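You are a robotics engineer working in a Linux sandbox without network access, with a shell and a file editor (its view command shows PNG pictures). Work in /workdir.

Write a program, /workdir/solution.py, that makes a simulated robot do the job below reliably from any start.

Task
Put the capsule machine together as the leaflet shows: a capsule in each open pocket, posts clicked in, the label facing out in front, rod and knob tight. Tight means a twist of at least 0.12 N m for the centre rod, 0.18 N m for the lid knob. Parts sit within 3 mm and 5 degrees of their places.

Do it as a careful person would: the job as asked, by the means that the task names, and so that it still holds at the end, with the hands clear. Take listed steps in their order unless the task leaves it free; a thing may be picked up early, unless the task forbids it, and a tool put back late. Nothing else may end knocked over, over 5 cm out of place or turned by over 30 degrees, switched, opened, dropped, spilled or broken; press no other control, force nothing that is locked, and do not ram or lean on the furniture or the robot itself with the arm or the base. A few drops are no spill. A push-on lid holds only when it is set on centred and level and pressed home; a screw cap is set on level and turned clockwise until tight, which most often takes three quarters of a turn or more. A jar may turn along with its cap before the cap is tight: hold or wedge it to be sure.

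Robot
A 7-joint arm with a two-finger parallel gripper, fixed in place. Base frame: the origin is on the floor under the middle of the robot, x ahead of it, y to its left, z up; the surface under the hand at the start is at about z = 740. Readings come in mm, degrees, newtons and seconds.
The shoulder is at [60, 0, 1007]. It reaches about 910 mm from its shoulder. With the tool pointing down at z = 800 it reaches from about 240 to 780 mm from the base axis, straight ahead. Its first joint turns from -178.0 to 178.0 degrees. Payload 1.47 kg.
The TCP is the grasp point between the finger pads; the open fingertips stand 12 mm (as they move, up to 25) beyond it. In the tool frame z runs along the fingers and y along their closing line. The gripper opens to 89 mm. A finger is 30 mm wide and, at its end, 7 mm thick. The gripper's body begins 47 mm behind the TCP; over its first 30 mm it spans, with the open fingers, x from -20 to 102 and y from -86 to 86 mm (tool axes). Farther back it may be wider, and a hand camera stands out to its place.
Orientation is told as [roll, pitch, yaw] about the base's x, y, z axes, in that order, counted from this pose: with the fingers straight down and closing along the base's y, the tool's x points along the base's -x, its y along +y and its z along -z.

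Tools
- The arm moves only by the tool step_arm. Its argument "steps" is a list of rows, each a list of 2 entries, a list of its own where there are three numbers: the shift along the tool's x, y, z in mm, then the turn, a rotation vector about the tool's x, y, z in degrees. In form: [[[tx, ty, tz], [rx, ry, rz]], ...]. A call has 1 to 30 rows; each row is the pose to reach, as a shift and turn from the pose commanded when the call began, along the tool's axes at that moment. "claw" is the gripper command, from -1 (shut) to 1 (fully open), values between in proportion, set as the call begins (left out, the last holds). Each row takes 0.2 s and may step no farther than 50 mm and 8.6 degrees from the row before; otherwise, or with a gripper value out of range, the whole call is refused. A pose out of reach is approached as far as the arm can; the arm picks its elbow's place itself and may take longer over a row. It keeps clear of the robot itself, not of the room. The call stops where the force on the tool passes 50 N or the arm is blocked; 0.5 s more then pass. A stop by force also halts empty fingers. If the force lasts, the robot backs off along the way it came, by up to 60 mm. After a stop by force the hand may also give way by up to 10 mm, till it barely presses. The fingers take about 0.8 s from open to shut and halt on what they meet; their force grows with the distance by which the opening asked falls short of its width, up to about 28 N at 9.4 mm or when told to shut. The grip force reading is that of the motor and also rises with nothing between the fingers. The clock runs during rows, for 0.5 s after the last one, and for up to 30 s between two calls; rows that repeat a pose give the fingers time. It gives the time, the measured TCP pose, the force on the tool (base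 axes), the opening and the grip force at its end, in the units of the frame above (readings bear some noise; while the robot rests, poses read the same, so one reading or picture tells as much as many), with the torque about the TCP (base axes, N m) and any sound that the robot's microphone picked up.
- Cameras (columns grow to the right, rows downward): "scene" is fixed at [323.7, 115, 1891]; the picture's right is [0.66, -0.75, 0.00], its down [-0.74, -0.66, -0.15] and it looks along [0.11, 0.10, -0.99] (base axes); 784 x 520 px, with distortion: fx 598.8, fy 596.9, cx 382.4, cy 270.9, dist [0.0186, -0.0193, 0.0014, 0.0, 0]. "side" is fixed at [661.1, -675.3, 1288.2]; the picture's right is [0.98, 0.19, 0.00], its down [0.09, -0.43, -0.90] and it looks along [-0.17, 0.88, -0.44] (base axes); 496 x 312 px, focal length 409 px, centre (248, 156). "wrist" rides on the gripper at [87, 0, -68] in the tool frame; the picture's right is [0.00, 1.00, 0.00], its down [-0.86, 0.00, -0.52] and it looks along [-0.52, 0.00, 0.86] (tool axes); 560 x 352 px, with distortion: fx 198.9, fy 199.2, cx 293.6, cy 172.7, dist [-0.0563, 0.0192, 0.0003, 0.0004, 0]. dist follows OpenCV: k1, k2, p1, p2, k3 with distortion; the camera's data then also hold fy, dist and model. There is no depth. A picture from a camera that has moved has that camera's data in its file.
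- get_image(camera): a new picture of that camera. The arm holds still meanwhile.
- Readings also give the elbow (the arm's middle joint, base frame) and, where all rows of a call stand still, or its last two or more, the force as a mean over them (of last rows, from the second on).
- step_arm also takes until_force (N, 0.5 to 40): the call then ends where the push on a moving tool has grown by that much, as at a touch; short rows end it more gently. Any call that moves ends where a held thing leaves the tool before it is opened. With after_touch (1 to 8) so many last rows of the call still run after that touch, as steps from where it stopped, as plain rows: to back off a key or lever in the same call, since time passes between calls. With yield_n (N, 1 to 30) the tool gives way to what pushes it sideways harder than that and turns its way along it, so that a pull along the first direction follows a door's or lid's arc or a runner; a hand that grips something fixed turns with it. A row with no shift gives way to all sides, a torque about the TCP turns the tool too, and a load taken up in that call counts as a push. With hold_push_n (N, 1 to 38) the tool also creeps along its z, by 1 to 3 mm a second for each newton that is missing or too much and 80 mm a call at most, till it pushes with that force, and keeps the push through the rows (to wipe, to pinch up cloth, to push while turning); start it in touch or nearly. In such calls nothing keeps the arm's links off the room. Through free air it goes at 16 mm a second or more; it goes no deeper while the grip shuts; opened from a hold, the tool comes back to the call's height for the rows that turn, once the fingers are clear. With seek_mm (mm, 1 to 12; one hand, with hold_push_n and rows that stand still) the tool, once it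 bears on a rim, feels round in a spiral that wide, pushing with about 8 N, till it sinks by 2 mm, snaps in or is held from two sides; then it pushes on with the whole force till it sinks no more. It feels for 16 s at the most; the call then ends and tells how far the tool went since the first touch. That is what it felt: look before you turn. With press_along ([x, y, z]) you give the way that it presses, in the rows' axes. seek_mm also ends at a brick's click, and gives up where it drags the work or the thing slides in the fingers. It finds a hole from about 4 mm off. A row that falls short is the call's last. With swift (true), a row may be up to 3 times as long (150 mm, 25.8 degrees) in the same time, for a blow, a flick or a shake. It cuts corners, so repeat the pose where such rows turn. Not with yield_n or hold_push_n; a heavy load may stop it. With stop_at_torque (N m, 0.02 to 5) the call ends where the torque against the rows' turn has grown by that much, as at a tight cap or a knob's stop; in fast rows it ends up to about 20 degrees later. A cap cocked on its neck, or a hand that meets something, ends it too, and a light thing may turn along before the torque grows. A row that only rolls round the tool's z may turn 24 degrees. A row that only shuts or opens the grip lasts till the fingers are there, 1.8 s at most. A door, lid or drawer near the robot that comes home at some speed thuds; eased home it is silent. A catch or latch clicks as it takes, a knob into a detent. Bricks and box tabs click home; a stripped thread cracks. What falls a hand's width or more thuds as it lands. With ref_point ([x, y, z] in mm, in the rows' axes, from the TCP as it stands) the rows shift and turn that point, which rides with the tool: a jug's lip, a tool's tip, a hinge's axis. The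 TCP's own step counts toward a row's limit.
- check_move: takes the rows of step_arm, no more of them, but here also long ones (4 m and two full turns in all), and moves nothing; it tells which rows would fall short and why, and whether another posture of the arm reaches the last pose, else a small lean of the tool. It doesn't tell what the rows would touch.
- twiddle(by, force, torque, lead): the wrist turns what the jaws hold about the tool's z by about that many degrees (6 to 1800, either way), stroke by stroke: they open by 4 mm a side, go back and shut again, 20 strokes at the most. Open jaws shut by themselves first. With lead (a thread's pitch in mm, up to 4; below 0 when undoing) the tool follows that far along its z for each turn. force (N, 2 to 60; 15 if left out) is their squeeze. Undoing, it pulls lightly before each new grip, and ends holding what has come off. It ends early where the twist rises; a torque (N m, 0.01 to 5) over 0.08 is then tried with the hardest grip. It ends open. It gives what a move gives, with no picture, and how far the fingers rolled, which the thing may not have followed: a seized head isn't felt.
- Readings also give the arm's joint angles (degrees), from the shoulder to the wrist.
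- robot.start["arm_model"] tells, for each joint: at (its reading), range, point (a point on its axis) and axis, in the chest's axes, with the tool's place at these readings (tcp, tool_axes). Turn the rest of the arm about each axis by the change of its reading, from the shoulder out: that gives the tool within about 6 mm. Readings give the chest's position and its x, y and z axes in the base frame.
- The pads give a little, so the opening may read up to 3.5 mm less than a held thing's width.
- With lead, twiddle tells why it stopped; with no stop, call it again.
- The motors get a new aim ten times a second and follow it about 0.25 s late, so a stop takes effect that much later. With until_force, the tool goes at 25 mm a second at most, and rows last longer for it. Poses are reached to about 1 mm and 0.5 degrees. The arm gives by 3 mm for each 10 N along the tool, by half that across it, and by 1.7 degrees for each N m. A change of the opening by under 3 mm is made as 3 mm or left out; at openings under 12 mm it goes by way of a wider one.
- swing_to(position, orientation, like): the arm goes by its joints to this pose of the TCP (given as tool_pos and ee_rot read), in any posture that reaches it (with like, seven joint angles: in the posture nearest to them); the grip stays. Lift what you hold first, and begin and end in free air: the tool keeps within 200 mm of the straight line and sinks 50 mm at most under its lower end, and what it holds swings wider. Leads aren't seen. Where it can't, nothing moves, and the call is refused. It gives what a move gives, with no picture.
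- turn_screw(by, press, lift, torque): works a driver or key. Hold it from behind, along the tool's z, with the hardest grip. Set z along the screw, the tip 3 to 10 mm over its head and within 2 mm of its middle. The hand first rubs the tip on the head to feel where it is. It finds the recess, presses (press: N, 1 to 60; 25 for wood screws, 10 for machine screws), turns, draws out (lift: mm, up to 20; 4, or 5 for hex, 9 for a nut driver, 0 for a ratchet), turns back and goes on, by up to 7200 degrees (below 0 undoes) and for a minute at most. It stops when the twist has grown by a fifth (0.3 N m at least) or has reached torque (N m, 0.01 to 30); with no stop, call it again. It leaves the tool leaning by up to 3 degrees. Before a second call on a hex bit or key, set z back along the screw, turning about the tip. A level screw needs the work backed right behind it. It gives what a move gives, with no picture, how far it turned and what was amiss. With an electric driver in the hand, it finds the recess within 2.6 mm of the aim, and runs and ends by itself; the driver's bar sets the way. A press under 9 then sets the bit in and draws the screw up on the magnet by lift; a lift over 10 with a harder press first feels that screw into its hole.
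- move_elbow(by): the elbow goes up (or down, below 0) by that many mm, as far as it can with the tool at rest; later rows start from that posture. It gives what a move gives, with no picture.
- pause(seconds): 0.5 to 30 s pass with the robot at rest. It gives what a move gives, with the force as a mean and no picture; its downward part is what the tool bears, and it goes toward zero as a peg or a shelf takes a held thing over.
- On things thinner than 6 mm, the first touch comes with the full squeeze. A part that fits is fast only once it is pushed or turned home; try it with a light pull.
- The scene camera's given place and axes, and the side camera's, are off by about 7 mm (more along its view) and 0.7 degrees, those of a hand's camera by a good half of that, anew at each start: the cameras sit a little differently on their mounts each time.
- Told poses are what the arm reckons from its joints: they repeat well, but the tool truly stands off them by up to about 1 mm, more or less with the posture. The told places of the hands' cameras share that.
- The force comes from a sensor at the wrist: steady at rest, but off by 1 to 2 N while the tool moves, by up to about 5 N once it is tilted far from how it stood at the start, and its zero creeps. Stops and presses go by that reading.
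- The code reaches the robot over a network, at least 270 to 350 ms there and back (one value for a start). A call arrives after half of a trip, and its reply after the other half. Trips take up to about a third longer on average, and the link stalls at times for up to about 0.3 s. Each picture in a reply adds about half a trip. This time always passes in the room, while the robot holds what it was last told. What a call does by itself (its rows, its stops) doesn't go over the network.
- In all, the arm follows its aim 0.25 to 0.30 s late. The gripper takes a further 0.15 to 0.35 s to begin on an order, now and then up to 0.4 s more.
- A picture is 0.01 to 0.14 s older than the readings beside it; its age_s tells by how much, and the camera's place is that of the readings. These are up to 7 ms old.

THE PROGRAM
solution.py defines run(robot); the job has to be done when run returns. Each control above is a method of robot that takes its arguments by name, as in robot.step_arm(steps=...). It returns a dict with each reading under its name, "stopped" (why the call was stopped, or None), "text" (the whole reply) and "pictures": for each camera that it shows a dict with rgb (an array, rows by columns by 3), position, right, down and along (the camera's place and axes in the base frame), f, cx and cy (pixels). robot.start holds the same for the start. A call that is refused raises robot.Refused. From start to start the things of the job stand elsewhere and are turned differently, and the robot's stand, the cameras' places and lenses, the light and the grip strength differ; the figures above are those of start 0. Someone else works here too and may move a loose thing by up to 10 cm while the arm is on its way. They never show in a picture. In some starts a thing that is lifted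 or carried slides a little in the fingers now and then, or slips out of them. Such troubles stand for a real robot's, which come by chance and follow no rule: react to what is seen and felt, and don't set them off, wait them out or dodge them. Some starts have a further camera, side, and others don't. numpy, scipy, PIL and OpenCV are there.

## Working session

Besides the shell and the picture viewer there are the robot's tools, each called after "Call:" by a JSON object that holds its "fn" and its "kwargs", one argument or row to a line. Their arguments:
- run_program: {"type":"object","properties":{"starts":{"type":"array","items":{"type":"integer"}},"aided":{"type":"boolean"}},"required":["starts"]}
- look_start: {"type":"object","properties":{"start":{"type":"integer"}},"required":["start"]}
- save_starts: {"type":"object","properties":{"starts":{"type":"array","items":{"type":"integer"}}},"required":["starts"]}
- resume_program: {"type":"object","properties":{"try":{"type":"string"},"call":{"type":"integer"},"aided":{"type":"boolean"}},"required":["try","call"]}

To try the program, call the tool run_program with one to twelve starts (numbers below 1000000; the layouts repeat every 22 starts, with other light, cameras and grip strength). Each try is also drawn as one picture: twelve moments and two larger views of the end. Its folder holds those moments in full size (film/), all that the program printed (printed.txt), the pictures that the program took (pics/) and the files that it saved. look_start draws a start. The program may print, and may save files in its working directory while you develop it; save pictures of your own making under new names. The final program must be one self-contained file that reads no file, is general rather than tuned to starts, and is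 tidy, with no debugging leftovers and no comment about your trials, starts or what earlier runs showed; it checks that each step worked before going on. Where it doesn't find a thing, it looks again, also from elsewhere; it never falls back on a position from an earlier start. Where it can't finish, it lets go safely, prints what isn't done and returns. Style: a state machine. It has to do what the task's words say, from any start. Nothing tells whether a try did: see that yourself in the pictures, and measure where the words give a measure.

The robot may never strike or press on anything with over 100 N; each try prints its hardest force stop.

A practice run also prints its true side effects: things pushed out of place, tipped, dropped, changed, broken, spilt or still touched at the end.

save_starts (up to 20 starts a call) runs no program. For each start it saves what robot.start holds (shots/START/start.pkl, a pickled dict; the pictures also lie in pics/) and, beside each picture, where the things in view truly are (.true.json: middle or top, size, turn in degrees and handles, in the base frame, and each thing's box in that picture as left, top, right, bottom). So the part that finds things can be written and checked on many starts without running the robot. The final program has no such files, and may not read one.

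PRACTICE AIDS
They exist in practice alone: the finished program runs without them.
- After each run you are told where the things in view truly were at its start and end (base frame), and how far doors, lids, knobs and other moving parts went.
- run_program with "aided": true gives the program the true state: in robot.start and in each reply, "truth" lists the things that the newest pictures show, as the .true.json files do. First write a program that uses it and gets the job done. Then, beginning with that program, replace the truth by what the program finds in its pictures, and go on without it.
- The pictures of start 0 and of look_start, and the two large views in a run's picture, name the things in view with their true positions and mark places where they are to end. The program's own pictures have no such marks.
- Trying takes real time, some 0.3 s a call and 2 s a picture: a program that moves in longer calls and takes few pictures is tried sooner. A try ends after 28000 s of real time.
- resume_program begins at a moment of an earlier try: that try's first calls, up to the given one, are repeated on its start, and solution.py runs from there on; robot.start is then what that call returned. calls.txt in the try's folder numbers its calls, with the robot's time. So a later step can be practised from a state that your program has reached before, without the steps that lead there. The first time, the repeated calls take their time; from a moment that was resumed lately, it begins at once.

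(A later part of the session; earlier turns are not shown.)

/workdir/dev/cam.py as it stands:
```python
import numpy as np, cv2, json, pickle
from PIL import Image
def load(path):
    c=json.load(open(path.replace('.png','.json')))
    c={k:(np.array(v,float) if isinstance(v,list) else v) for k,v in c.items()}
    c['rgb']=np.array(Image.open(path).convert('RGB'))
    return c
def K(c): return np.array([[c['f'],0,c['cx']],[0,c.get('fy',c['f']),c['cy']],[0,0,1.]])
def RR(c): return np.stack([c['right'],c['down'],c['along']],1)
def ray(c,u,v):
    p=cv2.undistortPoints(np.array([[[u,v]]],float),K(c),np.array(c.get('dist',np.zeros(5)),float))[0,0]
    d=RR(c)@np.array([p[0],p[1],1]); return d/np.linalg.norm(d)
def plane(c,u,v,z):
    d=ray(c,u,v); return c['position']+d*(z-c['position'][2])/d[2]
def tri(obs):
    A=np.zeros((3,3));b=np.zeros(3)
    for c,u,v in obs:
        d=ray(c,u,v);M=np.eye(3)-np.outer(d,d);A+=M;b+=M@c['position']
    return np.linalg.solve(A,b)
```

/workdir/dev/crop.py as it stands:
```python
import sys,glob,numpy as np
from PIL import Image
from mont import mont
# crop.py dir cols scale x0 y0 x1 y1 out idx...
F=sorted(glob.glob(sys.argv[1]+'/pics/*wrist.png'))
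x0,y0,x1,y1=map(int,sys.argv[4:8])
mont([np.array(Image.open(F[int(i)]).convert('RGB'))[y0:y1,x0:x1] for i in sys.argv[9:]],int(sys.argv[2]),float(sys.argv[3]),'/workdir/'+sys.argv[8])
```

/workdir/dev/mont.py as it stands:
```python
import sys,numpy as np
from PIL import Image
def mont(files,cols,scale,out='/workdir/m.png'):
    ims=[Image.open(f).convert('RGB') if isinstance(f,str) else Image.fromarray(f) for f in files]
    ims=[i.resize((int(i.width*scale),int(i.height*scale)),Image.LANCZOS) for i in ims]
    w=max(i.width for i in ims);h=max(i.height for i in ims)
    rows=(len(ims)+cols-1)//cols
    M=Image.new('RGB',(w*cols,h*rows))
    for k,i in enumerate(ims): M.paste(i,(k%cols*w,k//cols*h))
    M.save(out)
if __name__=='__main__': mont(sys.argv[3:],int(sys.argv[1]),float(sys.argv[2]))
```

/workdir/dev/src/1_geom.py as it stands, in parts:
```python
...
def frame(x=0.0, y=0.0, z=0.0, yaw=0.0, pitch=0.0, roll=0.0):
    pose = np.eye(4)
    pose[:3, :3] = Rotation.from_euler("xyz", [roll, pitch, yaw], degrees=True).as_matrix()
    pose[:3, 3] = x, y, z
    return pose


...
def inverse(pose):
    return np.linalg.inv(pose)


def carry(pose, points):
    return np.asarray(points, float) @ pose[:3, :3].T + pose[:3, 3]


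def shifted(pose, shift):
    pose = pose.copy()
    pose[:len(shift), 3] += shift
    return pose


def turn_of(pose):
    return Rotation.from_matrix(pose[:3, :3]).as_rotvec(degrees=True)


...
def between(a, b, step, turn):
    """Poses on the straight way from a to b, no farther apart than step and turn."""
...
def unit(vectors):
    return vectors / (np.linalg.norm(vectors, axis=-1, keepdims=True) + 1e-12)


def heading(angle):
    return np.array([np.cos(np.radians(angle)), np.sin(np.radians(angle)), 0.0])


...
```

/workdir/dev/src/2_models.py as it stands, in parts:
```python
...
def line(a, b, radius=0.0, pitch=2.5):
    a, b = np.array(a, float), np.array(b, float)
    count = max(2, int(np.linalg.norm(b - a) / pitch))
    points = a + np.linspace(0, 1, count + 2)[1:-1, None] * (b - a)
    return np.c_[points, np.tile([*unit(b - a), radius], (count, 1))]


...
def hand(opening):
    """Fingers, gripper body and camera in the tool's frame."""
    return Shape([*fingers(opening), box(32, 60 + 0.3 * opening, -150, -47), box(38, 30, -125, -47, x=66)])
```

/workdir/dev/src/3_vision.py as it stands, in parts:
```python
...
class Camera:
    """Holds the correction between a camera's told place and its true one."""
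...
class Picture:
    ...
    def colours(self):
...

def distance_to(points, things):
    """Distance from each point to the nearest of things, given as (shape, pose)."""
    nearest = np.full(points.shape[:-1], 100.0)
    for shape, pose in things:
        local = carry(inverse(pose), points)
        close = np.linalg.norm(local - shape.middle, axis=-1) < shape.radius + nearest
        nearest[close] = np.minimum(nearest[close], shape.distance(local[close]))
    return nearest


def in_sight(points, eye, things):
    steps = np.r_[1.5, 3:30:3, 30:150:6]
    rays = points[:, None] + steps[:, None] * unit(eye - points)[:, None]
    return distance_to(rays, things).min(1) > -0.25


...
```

View /workdir/m.png

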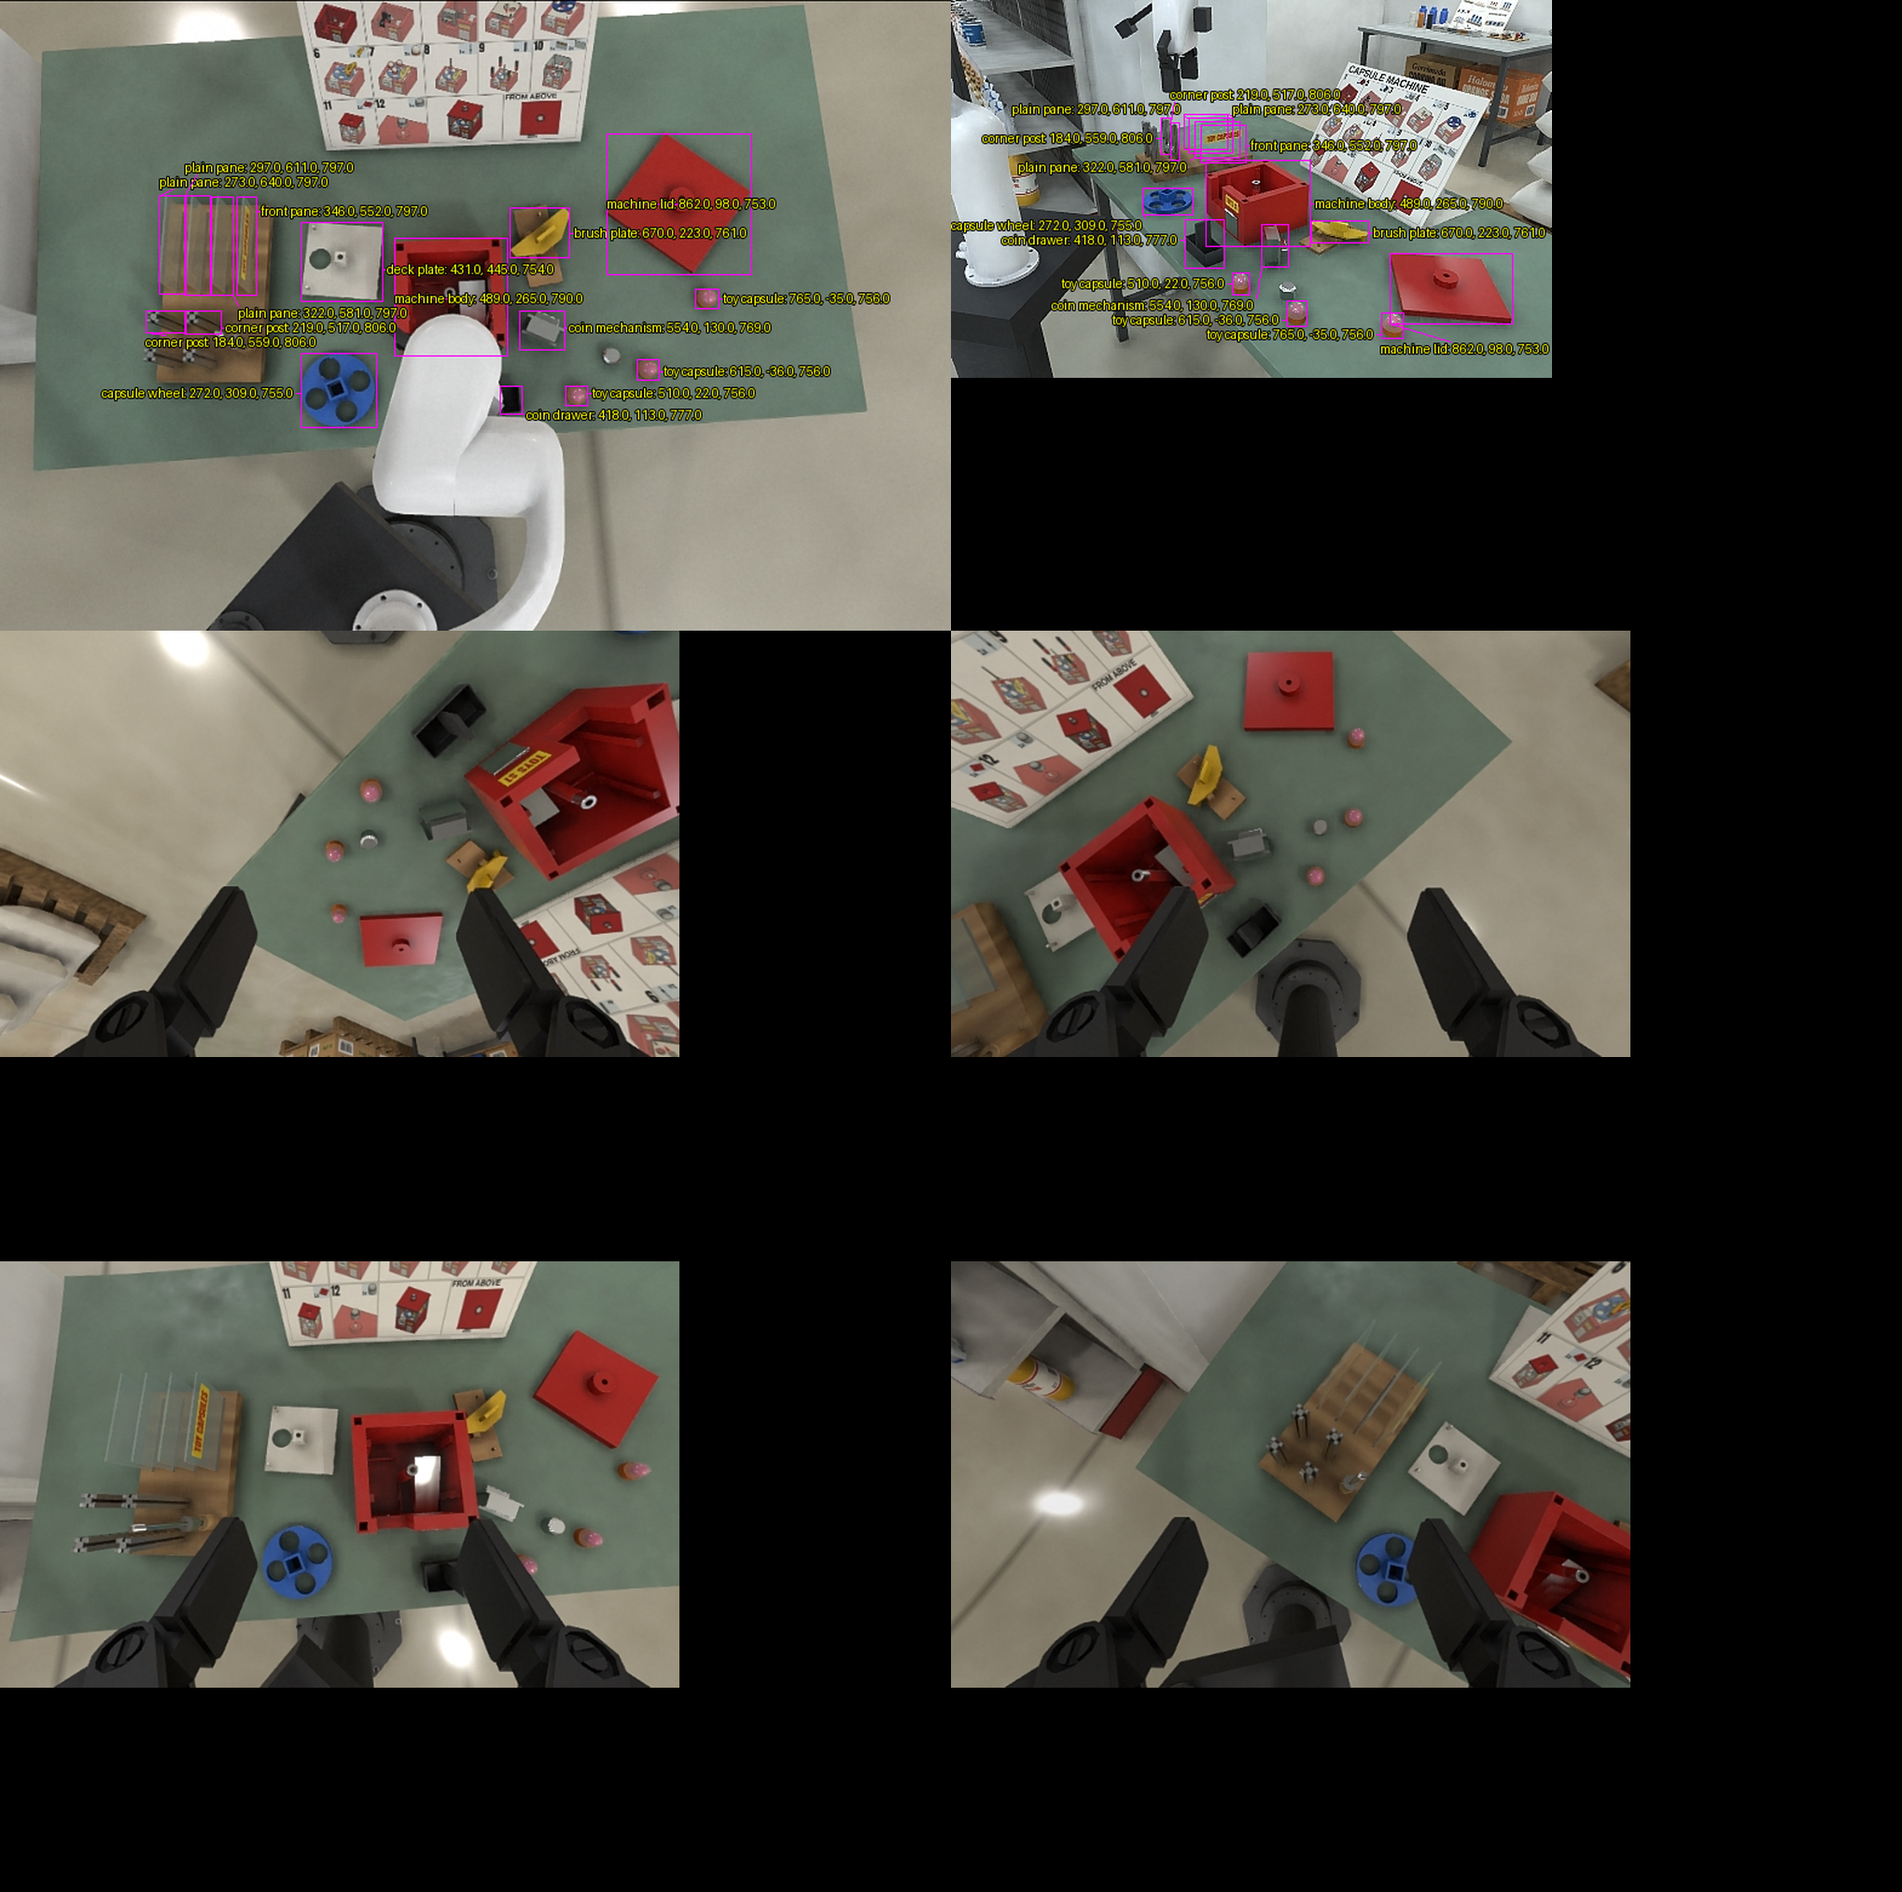

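```bash
cd /workdir && python3 -c "
import pickle
s=pickle.load(open('shots/0/start.pkl','rb'))
for k,v in s.items():
    if k not in('pictures','truth'): print(k,v)
print({k:v for k,v in s['pictures']['wrist'].items() if k!='rgb'})
"; cat runs/008_start22/calls.txt; cat summ.py
```

```text
stopped None
text clock: 0.0
tool_pos: [377.0, 155.7, 1074.5]
ee_rot: [0.0, 0.0, 0.0]
ft_force: [0.0, 0.0, 0.0]
moment: [0.0, 0.0, 0.0]
gripper_width: 88.8
gripper_force: 0.0
joint angles: [63.3, -28.6, -28.5, 122.5, -13.3, 83.3, -140.6]
elbow: [38.1, -100.0, 1286.0]
chest position: [0.1, -0.0, 1007.0]
chest axes: [[1.0, 0.0002, 0.0], [-0.0002, 1.0, 0.0], [0.0, 0.0, 1.0]]
clock 0.0
tool_pos [377.0, 155.7, 1074.5]
ee_rot [0.0, 0.0, 0.0]
ft_force [0.0, 0.0, 0.0]
moment [0.0, 0.0, 0.0]
gripper_width 88.8
gripper_force 0.0
joint angles [63.3, -28.6, -28.5, 122.5, -13.3, 83.3, -140.6]
elbow [38.1, -100.0, 1286.0]
chest position [0.1, -0.0, 1007.0]
chest axes [[1.0, 0.0002, 0.0], [-0.0002, 1.0, 0.0], [0.0, 0.0, 1.0]]
arm_model {'at': [63.34, -28.62, -28.51, 122.49, -13.3, 83.32, -140.56], 'range': [[-175.0, 175.0], [-116.0, 118.0], [-175.0, 175.0], [-3.0, 181.0], [-175.0, 175.0], [-95.0, 178.0], [-175.0, 175.0]], 'point': [[60.0, 0.0, 0.0], [60.0, 0.0, 0.0], [-3.0, -125.4, 257.2], [37.6, -100.5, 279.3], [318.5, 107.4, 314.3], [318.5, 107.4, 314.3], [377.1, 155.6, 217.3]], 'axis': [[0.0, 0.0, 1.0], [-0.8937, 0.4487, 0.0], [-0.215, -0.4281, 0.8778], [-0.5973, 0.7687, 0.2286], [0.7672, 0.6308, -0.1165], [-0.6351, 0.7724, 0.0001], [-0.0002, 0.0, -1.0]], 'slides': [False, False, False, False, False, False, False], 'tcp': [377.1, 155.6, 67.5], 'tool_axes': [[-1.0, 0.0003, 0.0002], [0.0003, 1.0, 0.0], [-0.0002, 0.0, -1.0]]}
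{'position': array([ 290.6,  155.5, 1142.2]), 'right': array([2.e-04, 1.e+00, 4.e-04]), 'down': array([ 8.563e-01, -4.000e-04,  5.164e-01]), 'along': array([ 5.164e-01,  2.000e-04, -8.563e-01]), 'f': 198.9, 'cx': 293.6, 'cy': 172.7, 'fy': 199.2, 'dist': array([-0.0563,  0.0192,  0.0003,  0.0004,  0.    ]), 'model': 'radial', 'age_s': 0.048}
1 3.8 s swing_to
2 4.1 s get_image
3 6.0 s swing_to
4 6.3 s get_image
5 8.2 s swing_to
6 8.6 s get_image
import json,glob,pickle,collections
D=collections.defaultdict(list)
for s in range(24):
    seen={}
    for c in ['scene','wrist','side']:
        try: t=json.load(open(f'shots/{s}/pics/000_{c}.true.json'))
        except: continue
        for th in t['things']:
            seen[(th['name'],tuple(th.get('centre',th.get('top',[]))))]={k:v for k,v in th.items() if k!='box'}
    for (n,c),th in seen.items(): D[n].append((s,th))
for n,l in D.items():
    print(n, {tuple(t['size']) for s,t in l}, set(k for s,t in l for k in t))
    if n in('plain pane',): continue
    print('  ','; '.join(f"{s}:{[int(x) for x in t['centre']]},{int(t['yaw'])},{t['tilt']}" for s,t in l).replace(' ',''))
```

```bash
cd /workdir && cat > dev/truth.py <<'EOF'
import json,numpy as np
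def things(s):
    seen={}
    for c in ['scene','wrist','side']:
        try: t=json.load(open(f'/workdir/shots/{s}/pics/000_{c}.true.json'))
        except: continue
        for th in t['things']: seen[(th['name'],tuple(th['centre']))]=th
    return list(seen.values())
if __name__=='__main__':
    for s in range(22):
        T=things(s);P=[t for t in T if 'pane' in t['name']];f=[t for t in P if 'front' in t['name']][0]
        a=np.radians(f['yaw']);R=np.array([[np.cos(a),np.sin(a)],[-np.sin(a),np.cos(a)]])
        b=[t for t in T if 'body' in t['name']][0];d=np.array(b['centre'][:2])-[60,0]
        rel=lambda t:tuple((R@(np.array(t['centre'][:2])-f['centre'][:2])).round().astype(int).tolist())
        print(s,[(rel(t),int(t['yaw']-f['yaw']),t['tilt']) for t in T if t['name'] in('plain pane','corner post')],'body r',int(np.hypot(*d)),'relyaw',int((b['yaw']+90-np.degrees(np.arctan2(d[1],d[0]))+180)%360-180),sorted({t['name'] for t in T}-{'plain pane','corner post','front pane','machine body','coin drawer','coin mechanism','deck plate','capsule wheel','brush plate','toy capsule','machine lid'}))
EOF
python3 dev/truth.py | tr -d ' '
```

```text
0[((1,114),0,3),((0,77),0,3),((0,38),0,3),((-120,109),-90,0),((-120,55),-90,0)]bodyr504relyaw12[]
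1[((0,114),0,3),((0,76),0,3),((0,38),0,3),((-120,110),-90,0),((-120,56),-90,0)]bodyr544relyaw-82[]
2[((-1,114),0,3),((-1,76),0,3),((0,38),0,3),((-121,109),-90,0),((-121,54),-90,0)]bodyr556relyaw88[]
3[((0,114),0,3),((-1,76),0,3),((0,38),0,3),((-120,109),-90,0),((-120,55),-90,0)]bodyr516relyaw12[]
4[((0,114),0,3),((0,76),0,3),((0,38),0,3),((-120,110),-90,0),((-120,55),-90,0)]bodyr350relyaw-65[]
5[((0,114),0,3),((-1,77),0,3),((0,38),0,3),((-121,110),-90,0),((-120,55),-90,0)]bodyr467relyaw107[]
6[((0,114),0,3),((0,76),0,3),((0,38),0,3),((-120,110),-90,0),((-120,55),-90,0)]bodyr479relyaw43[]
7[((1,114),0,3),((1,76),0,3),((1,38),0,3),((-119,110),-90,0),((-119,55),-90,0)]bodyr525relyaw29[]
8[((0,114),0,3),((0,76),0,3),((0,39),0,3),((-120,111),-90,0),((-119,55),-90,0)]bodyr569relyaw-72[]
9[((0,113),0,3),((0,76),0,3),((0,37),0,3),((-120,111),-90,0),((-120,56),-90,0)]bodyr482relyaw18[]
10[((0,115),0,3),((0,76),0,3),((0,38),0,3),((-120,110),-90,0),((-120,56),-90,0)]bodyr471relyaw22[]
11[((1,114),0,3),((1,76),0,3),((1,39),0,3),((-119,110),-90,0),((-120,56),-90,0)]bodyr586relyaw-82[]
12[((1,114),0,3),((1,76),0,3),((1,38),0,3),((-119,110),-90,0),((-119,55),-90,0)]bodyr514relyaw12[]
13[((1,114),0,3),((0,76),0,3),((1,38),0,3),((-119,111),-90,0),((-120,55),-90,0)]bodyr464relyaw-67[]
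14[((1,114),0,3),((1,77),0,3),((0,38),0,3),((-119,110),-90,0),((-120,56),-90,0)]bodyr453relyaw36[]
15[((0,113),0,3),((0,76),0,3),((0,38),0,3),((-120,109),-90,0),((-120,54),-90,0)]bodyr500relyaw118[]
16[((1,114),0,3),((2,76),0,3),((1,38),0,3),((-119,110),-90,0),((-119,55),-90,0)]bodyr487relyaw29[]
17[((0,114),0,3),((0,76),0,3),((0,38),0,3),((-120,110),-90,0),((-120,55),-90,0)]bodyr461relyaw39[]
18[((1,114),0,3),((0,76),0,3),((0,37),0,3),((-119,110),-90,0),((-120,55),-90,0)]bodyr612relyaw16[]
19[((1,114),0,3),((0,76),0,3),((0,38),0,3),((-120,111),-90,0),((-120,56),-90,0)]bodyr599relyaw11[]
20[((-1,114),0,3),((0,76),0,3),((0,38),0,3),((-121,109),-90,0),((-120,54),-90,0)]bodyr526relyaw17[]
21[((0,114),0,3),((0,76),0,3),((0,38),0,3),((-120,109),-90,0),((-120,54),-90,0)]bodyr514relyaw33[]
```

```bash
cd /workdir/dev && python3 crop.py ../runs/005_start0 3 1.1 0 0 560 352 m.png 33 34 35 37 38 39 29 25 41
```

```text
(no output)
```

View /workdir/m.png

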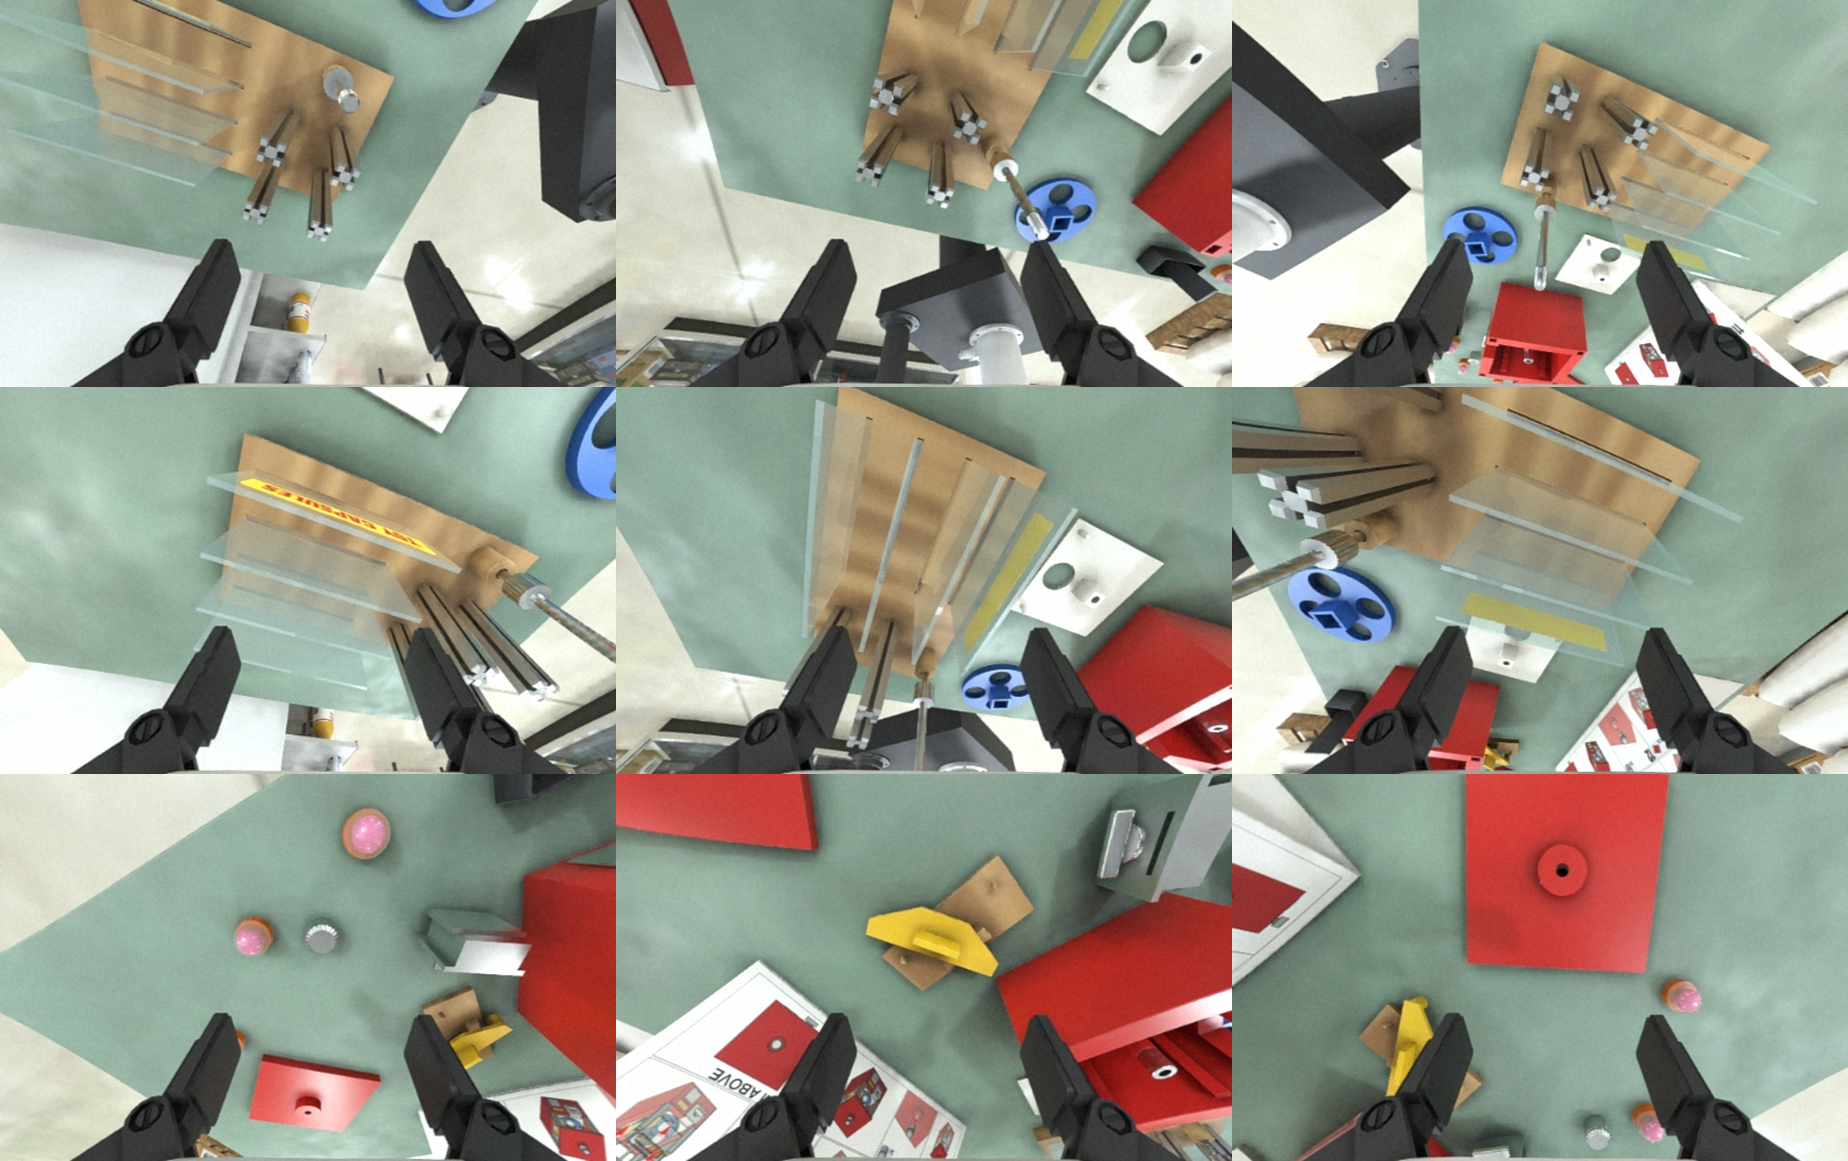

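```bash
cd /workdir/dev && cat > src/5_arm.py <<'EOF'
# ---------------------------------------------------------------- the arm

WIDE_OPEN = 88.8
TRAVEL_ROOM = 30.0


class Setback(Exception):
    """A step did not go as it should."""


class Kinematics:
    """The arm's joints, for many poses at a time."""

    def __init__(self, start):
        model = start["arm_model"]
        chest, tool = np.eye(4), np.eye(4)
        chest[:3] = np.c_[np.transpose(start["chest axes"]), start["chest position"]]
        tool[:3] = np.c_[np.transpose(model["tool_axes"]), model["tcp"]]
        self.tool = chest @ tool
        self.rest, self.limits = np.array(model["at"]), np.array(model["range"])
        self.points = carry(chest, model["point"])
        self.axes = unit(np.array(model["axis"]) @ chest[:3, :3].T)
        self.shoulder = self.points[0]

    def azimuth(self, point):
        away = point - self.shoulder
        return np.degrees(np.arctan2(away[..., 1], away[..., 0]))

    def forward(self, joints):
        """Tool poses, and a point and the direction of each joint's axis."""
        turn, shift = np.tile(np.eye(3), (len(joints), 1, 1)), np.zeros((len(joints), 3))
        points, axes = [], []
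        for point, axis, angles in zip(self.points, self.axes, (joints - self.rest).T):
            points.append(turn @ point + shift)
            axes.append(turn @ axis)
            turn = turn @ Rotation.from_rotvec(np.outer(angles, axis), degrees=True).as_matrix()
            shift = points[-1] - turn @ point
        poses = np.tile(np.eye(4), (len(joints), 1, 1))
        poses[:, :3, :3], poses[:, :3, 3] = turn, shift
        return poses @ self.tool, np.stack(points, 1), np.stack(axes, 1)

    def solve(self, poses):
        """Joint angles with the elbow up, and how many degrees they keep from their limits."""
        poses = np.array(poses)
        joints = np.tile([0.0, 20, 0, 100, 0, 60, 0], (len(poses), 1))
        joints[:, 0] = self.azimuth(poses[:, :3, 3] - 200 * poses[:, :3, 2])
        yaws = np.arctan2(-poses[:, 1, 0] - poses[:, 0, 1], poses[:, 1, 1] - poses[:, 0, 0])
        joints[:, 6] = (joints[:, 0] - np.degrees(yaws)) % 360 - 180
        free = [0, 1, 3, 4, 5, 6]
        for _ in range(25):
            now, points, axes = self.forward(joints)
            turn = Rotation.from_matrix(poses[:, :3, :3] @ now[:, :3, :3].transpose(0, 2, 1)).as_rotvec()
            miss = np.c_[(poses - now)[:, :3, 3] / 300, turn]
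            if abs(miss).max() < 1e-3:
                break
            slopes = np.dstack([np.cross(axes, now[:, None, :3, 3] - points) / 300, axes])[:, free]
            stiffness = slopes @ slopes.transpose(0, 2, 1) + 1e-4 * np.eye(6)
            step = np.degrees(np.linalg.solve(stiffness, slopes @ miss[..., None])[..., 0])
            joints[:, free] += step / np.maximum(abs(step).max(1, keepdims=True) / 20, 1)
            joints[:, 3] = np.maximum(joints[:, 3], 28)
        joints[:, 6] = (joints[:, 6] + 180) % 360 - 180
        low, high = self.limits.T.copy()
        low[3], low[5] = 34, 10    # short of a stretched elbow and of a stretched wrist
        margin = np.minimum(joints - low, high - joints).min(1) - 2
        return joints, np.where(abs(miss).max(1) < 3e-3, margin, -99.0)

    def room(self, joints, things):
        """Distance from the wrist and the forearm to things and to the table."""
        _, points, axes = self.forward(joints)
        wrist, flange = points[:, 5], points[:, 6]
        middles = np.stack([*(wrist - k * axes[:, 4] for k in range(0, 300, 60)),
                            *(flange - k * axes[:, 6] for k in (0, 50, 100)),
                            *(wrist + k * axes[:, 5] for k in (-40, 40))], 1)
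        return np.minimum(distance_to(middles, things), middles[..., 2] - TABLE).min(1) - 55


def room_for(points, tools, things):
    """For each tool pose, the distance from points that ride on it to things and to the table."""
    tools = np.array(tools)
    moved = points @ tools[:, :3, :3].transpose(0, 2, 1) + tools[:, None, :3, 3]
    return np.minimum(distance_to(moved, things, TRAVEL_ROOM + 5), moved[..., 2] - TABLE).min(1)


class Arm:
    def __init__(self, robot):
        self.robot = robot
        self.kinematics = Kinematics(robot.start)
        self.take_note(robot.start)
        self.aim = self.pose    # the commanded pose, from which rows count
        self.camera = Camera()
        self.camera.mount = inverse(self.pose) @ Picture(robot.start["pictures"]["wrist"], self.camera).told

    def take_note(self, reply):
        self.reply = reply
        self.pose = frame(*reply["tool_pos"], *reply["ee_rot"][::-1]) @ POINT_DOWN
        self.joints = np.array(reply["joint angles"])
        self.opening = reply["gripper_width"]

    def picture(self):
        return Picture(self.robot.get_image(camera="wrist")["pictures"]["wrist"], self.camera, self.opening)

    def follow(self, poses, opening=None, **options):
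        """Goes through poses and tells whether it got to the last without being stopped."""
        if opening is not None:
            options["claw"] = float(np.clip(2 * opening / WIDE_OPEN - 1, -1, 1))
        for first in range(0, len(poses), 30):
            changes = [inverse(self.aim) @ pose for pose in poses[first:first + 30]]
            rows = [[change[:3, 3].round(3).tolist(), turn_of(change).round(3).tolist()] for change in changes]
            self.take_note(self.robot.step_arm(steps=rows, **options))
            self.aim = self.aim @ changes[-1]
            distance, angle = gap(self.aim, self.pose)
            if self.reply["stopped"] or "hold_push_n" in options or distance > 5 or angle > 3:
                self.aim = self.pose
                return False
        return True

    def move(self, target, step=25.0, **options):
        return self.follow(between(self.aim, target, step, 6), **options)

    def set_jaws(self, opening):
        self.follow([self.aim], opening)

    def swing(self, joints, target):
        """Goes by the joints, in legs short enough to stay near the straight line."""
        legs = int(abs(joints[0] - self.joints[0]) // 70) + 1
        stations = np.linspace(self.joints, joints, legs + 1)[1:]
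        for station, pose in zip(stations, [*self.kinematics.forward(stations)[0][:-1], target]):
            angles = Rotation.from_matrix((pose @ POINT_DOWN)[:3, :3]).as_euler("xyz", degrees=True)
            self.take_note(self.robot.swing_to(position=pose[:3, 3].tolist(), orientation=angles.tolist(),
                                               like=station.tolist()))
            self.aim = pose
            if self.reply["stopped"] or gap(pose, self.pose)[0] > 8:
                self.aim = self.pose
                raise Setback(f"the arm was stopped on its way: {self.reply['stopped']}")

    def raised(self, pose, level):
        """A pose lifted to a level and drawn in as far as the reach demands, with its joints."""
        inward = -heading(self.kinematics.azimuth(pose[:3, 3]))
        lift = max(level - pose[2, 3], 0)
        poses = [shifted(pose, lift * UP + k * inward) for k in np.r_[0:lift + 11:10, -10:-60:-10]]
        joints, margin = self.kinematics.solve(poses)
        first = np.argmax(margin > -1)
        return (poses[first], joints[first]) if margin[first] > -1 else (None, None)

    def travel(self, target, things, load=np.zeros((0, 3))):
        """Goes to a pose over the things, as low as leaves room for the arm, the hand and its load."""
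        points = np.vstack([hand(self.opening).skin, load])
        if gap(self.aim, target)[0] < 120 and gap(self.aim, target)[1] < 30:
            room = room_for(points, [self.aim, *between(self.aim, target, 10, 5)], things)
            if room.min() > min(room[0], room[-1], 20) - 1 and self.move(target):
                return
        for level in min(self.aim[2, 3], target[2, 3]) + np.arange(0, 450, 25):
            (start, first), (end, last) = self.raised(self.aim, level), self.raised(target, level)
            if start is None or end is None:
                continue
            path = np.linspace(first, last, int(abs((last - first) * [3, 2, 1, 2, 1, 1, 1]).max() / 6) + 2)
            if (self.kinematics.room(path, things).min() > 15
                    and room_for(points, self.kinematics.forward(path)[0], things).min() > TRAVEL_ROOM):
                break
        else:
            raise Setback("there is no free way for the arm")
        if gap(self.aim, start)[0] > 1 and not self.move(start, 35):
            raise Setback(f"the arm was stopped as it rose: {self.reply['stopped']}")
        self.swing(last, end)
        if gap(end, target)[0] > 0.1 and not self.move(target):
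            raise Setback(f"the arm was stopped as it came down: {self.reply['stopped']}")

    def viewpoint(self, point, distance, yaw, things, pitches=(0, 20, 40, 55, 70)):
        """A free pose within reach that aims the camera at a point, as near to a yaw as may be."""
        options = sorted(itertools.product(range(-180, 180, 15), pitches),
                         key=lambda option: abs(option[0]) + 0.8 * abs(option[1] - pitches[0]))
        sight = frame(*carry(self.camera.mount, [0, -0.1 * distance, distance]))
        points = hand(WIDE_OPEN).skin
        for rise in (0, 50, 100, 160):
            poses = [frame(*(point + rise * UP), yaw + turn, pitch) @ POINT_DOWN @ inverse(sight)
                     for turn, pitch in options]
            for pose, joints, margin in zip(poses, *self.kinematics.solve(poses)):
                if (margin > 3 and self.kinematics.room(joints[None], things)[0] > 20
                        and room_for(points, [pose], things)[0] > 20):
                    return pose
        raise Setback("there is no place to look from")

    def look_at(self, point, distance, yaw, things, **options):
        self.travel(self.viewpoint(point, distance, yaw, things, **options), things)
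        return self.picture()


EOF
python3 - <<'EOF'
import re
p='/workdir/dev/src/3_vision.py';s=open(p).read()
s=s.replace('''def distance_to(points, things):
    """Distance from each point to the nearest of things, given as (shape, pose)."""
    nearest = np.full(points.shape[:-1], 100.0)
    for shape, pose in things:
        local = carry(inverse(pose), points)
        close = np.linalg.norm(local - shape.middle, axis=-1) < shape.radius + nearest
        nearest[close] = np.minimum(nearest[close], shape.distance(local[close]))
    return nearest
''','''def distance_to(points, things, limit=100.0):
    """Distance, up to a limit, from each point to the nearest of things, given as (shape, pose)."""
    nearest = np.full(points.shape[:-1], float(limit))
    for shape, pose in things:
        away = points - carry(pose, shape.middle)
        close = np.einsum("...i,...i", away, away) < (shape.radius + np.maximum(nearest, 0)) ** 2
        if close.any():
            nearest[close] = np.minimum(nearest[close], shape.distance(carry(inverse(pose), points[close])))
    return nearest
''').replace("distance_to(rays, things).min(1) > -0.25","distance_to(rays, things, 0).min(1) > -0.25")
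open(p,'w').write(s)
EOF
cat > t2.py <<'EOF'
# why lid / wheel were missed
import glob,sys,json,time
exec(''.join(open(f).read() for f in sorted(glob.glob('src/[1-4]*.py'))))
from cam import load
from mont import mont
ims=[]
for s in (24,30,32):
    mount=np.eye(4);mount[:3]=np.c_[[0,1,0],[-.8563,0,-.5164],[-.5164,0,.8563],[86.5,0,-67.7]]
    for f in sorted(glob.glob(f'../runs/008_start{s}/pics/*wrist.png'))[1:]:
        d=load(f);p=Picture(d,Camera(mount),88.8);im=d['rgb'].copy()
        for c in('red','blue'):
            cv2.drawContours(im,cv2.findContours(p.colours[c],cv2.RETR_LIST,cv2.CHAIN_APPROX_NONE)[0],-1,(0,255,0),1)
        ims.append(im)
mont(ims,3,1)
EOF
python3 t2.py
```

```text
(no output)
```

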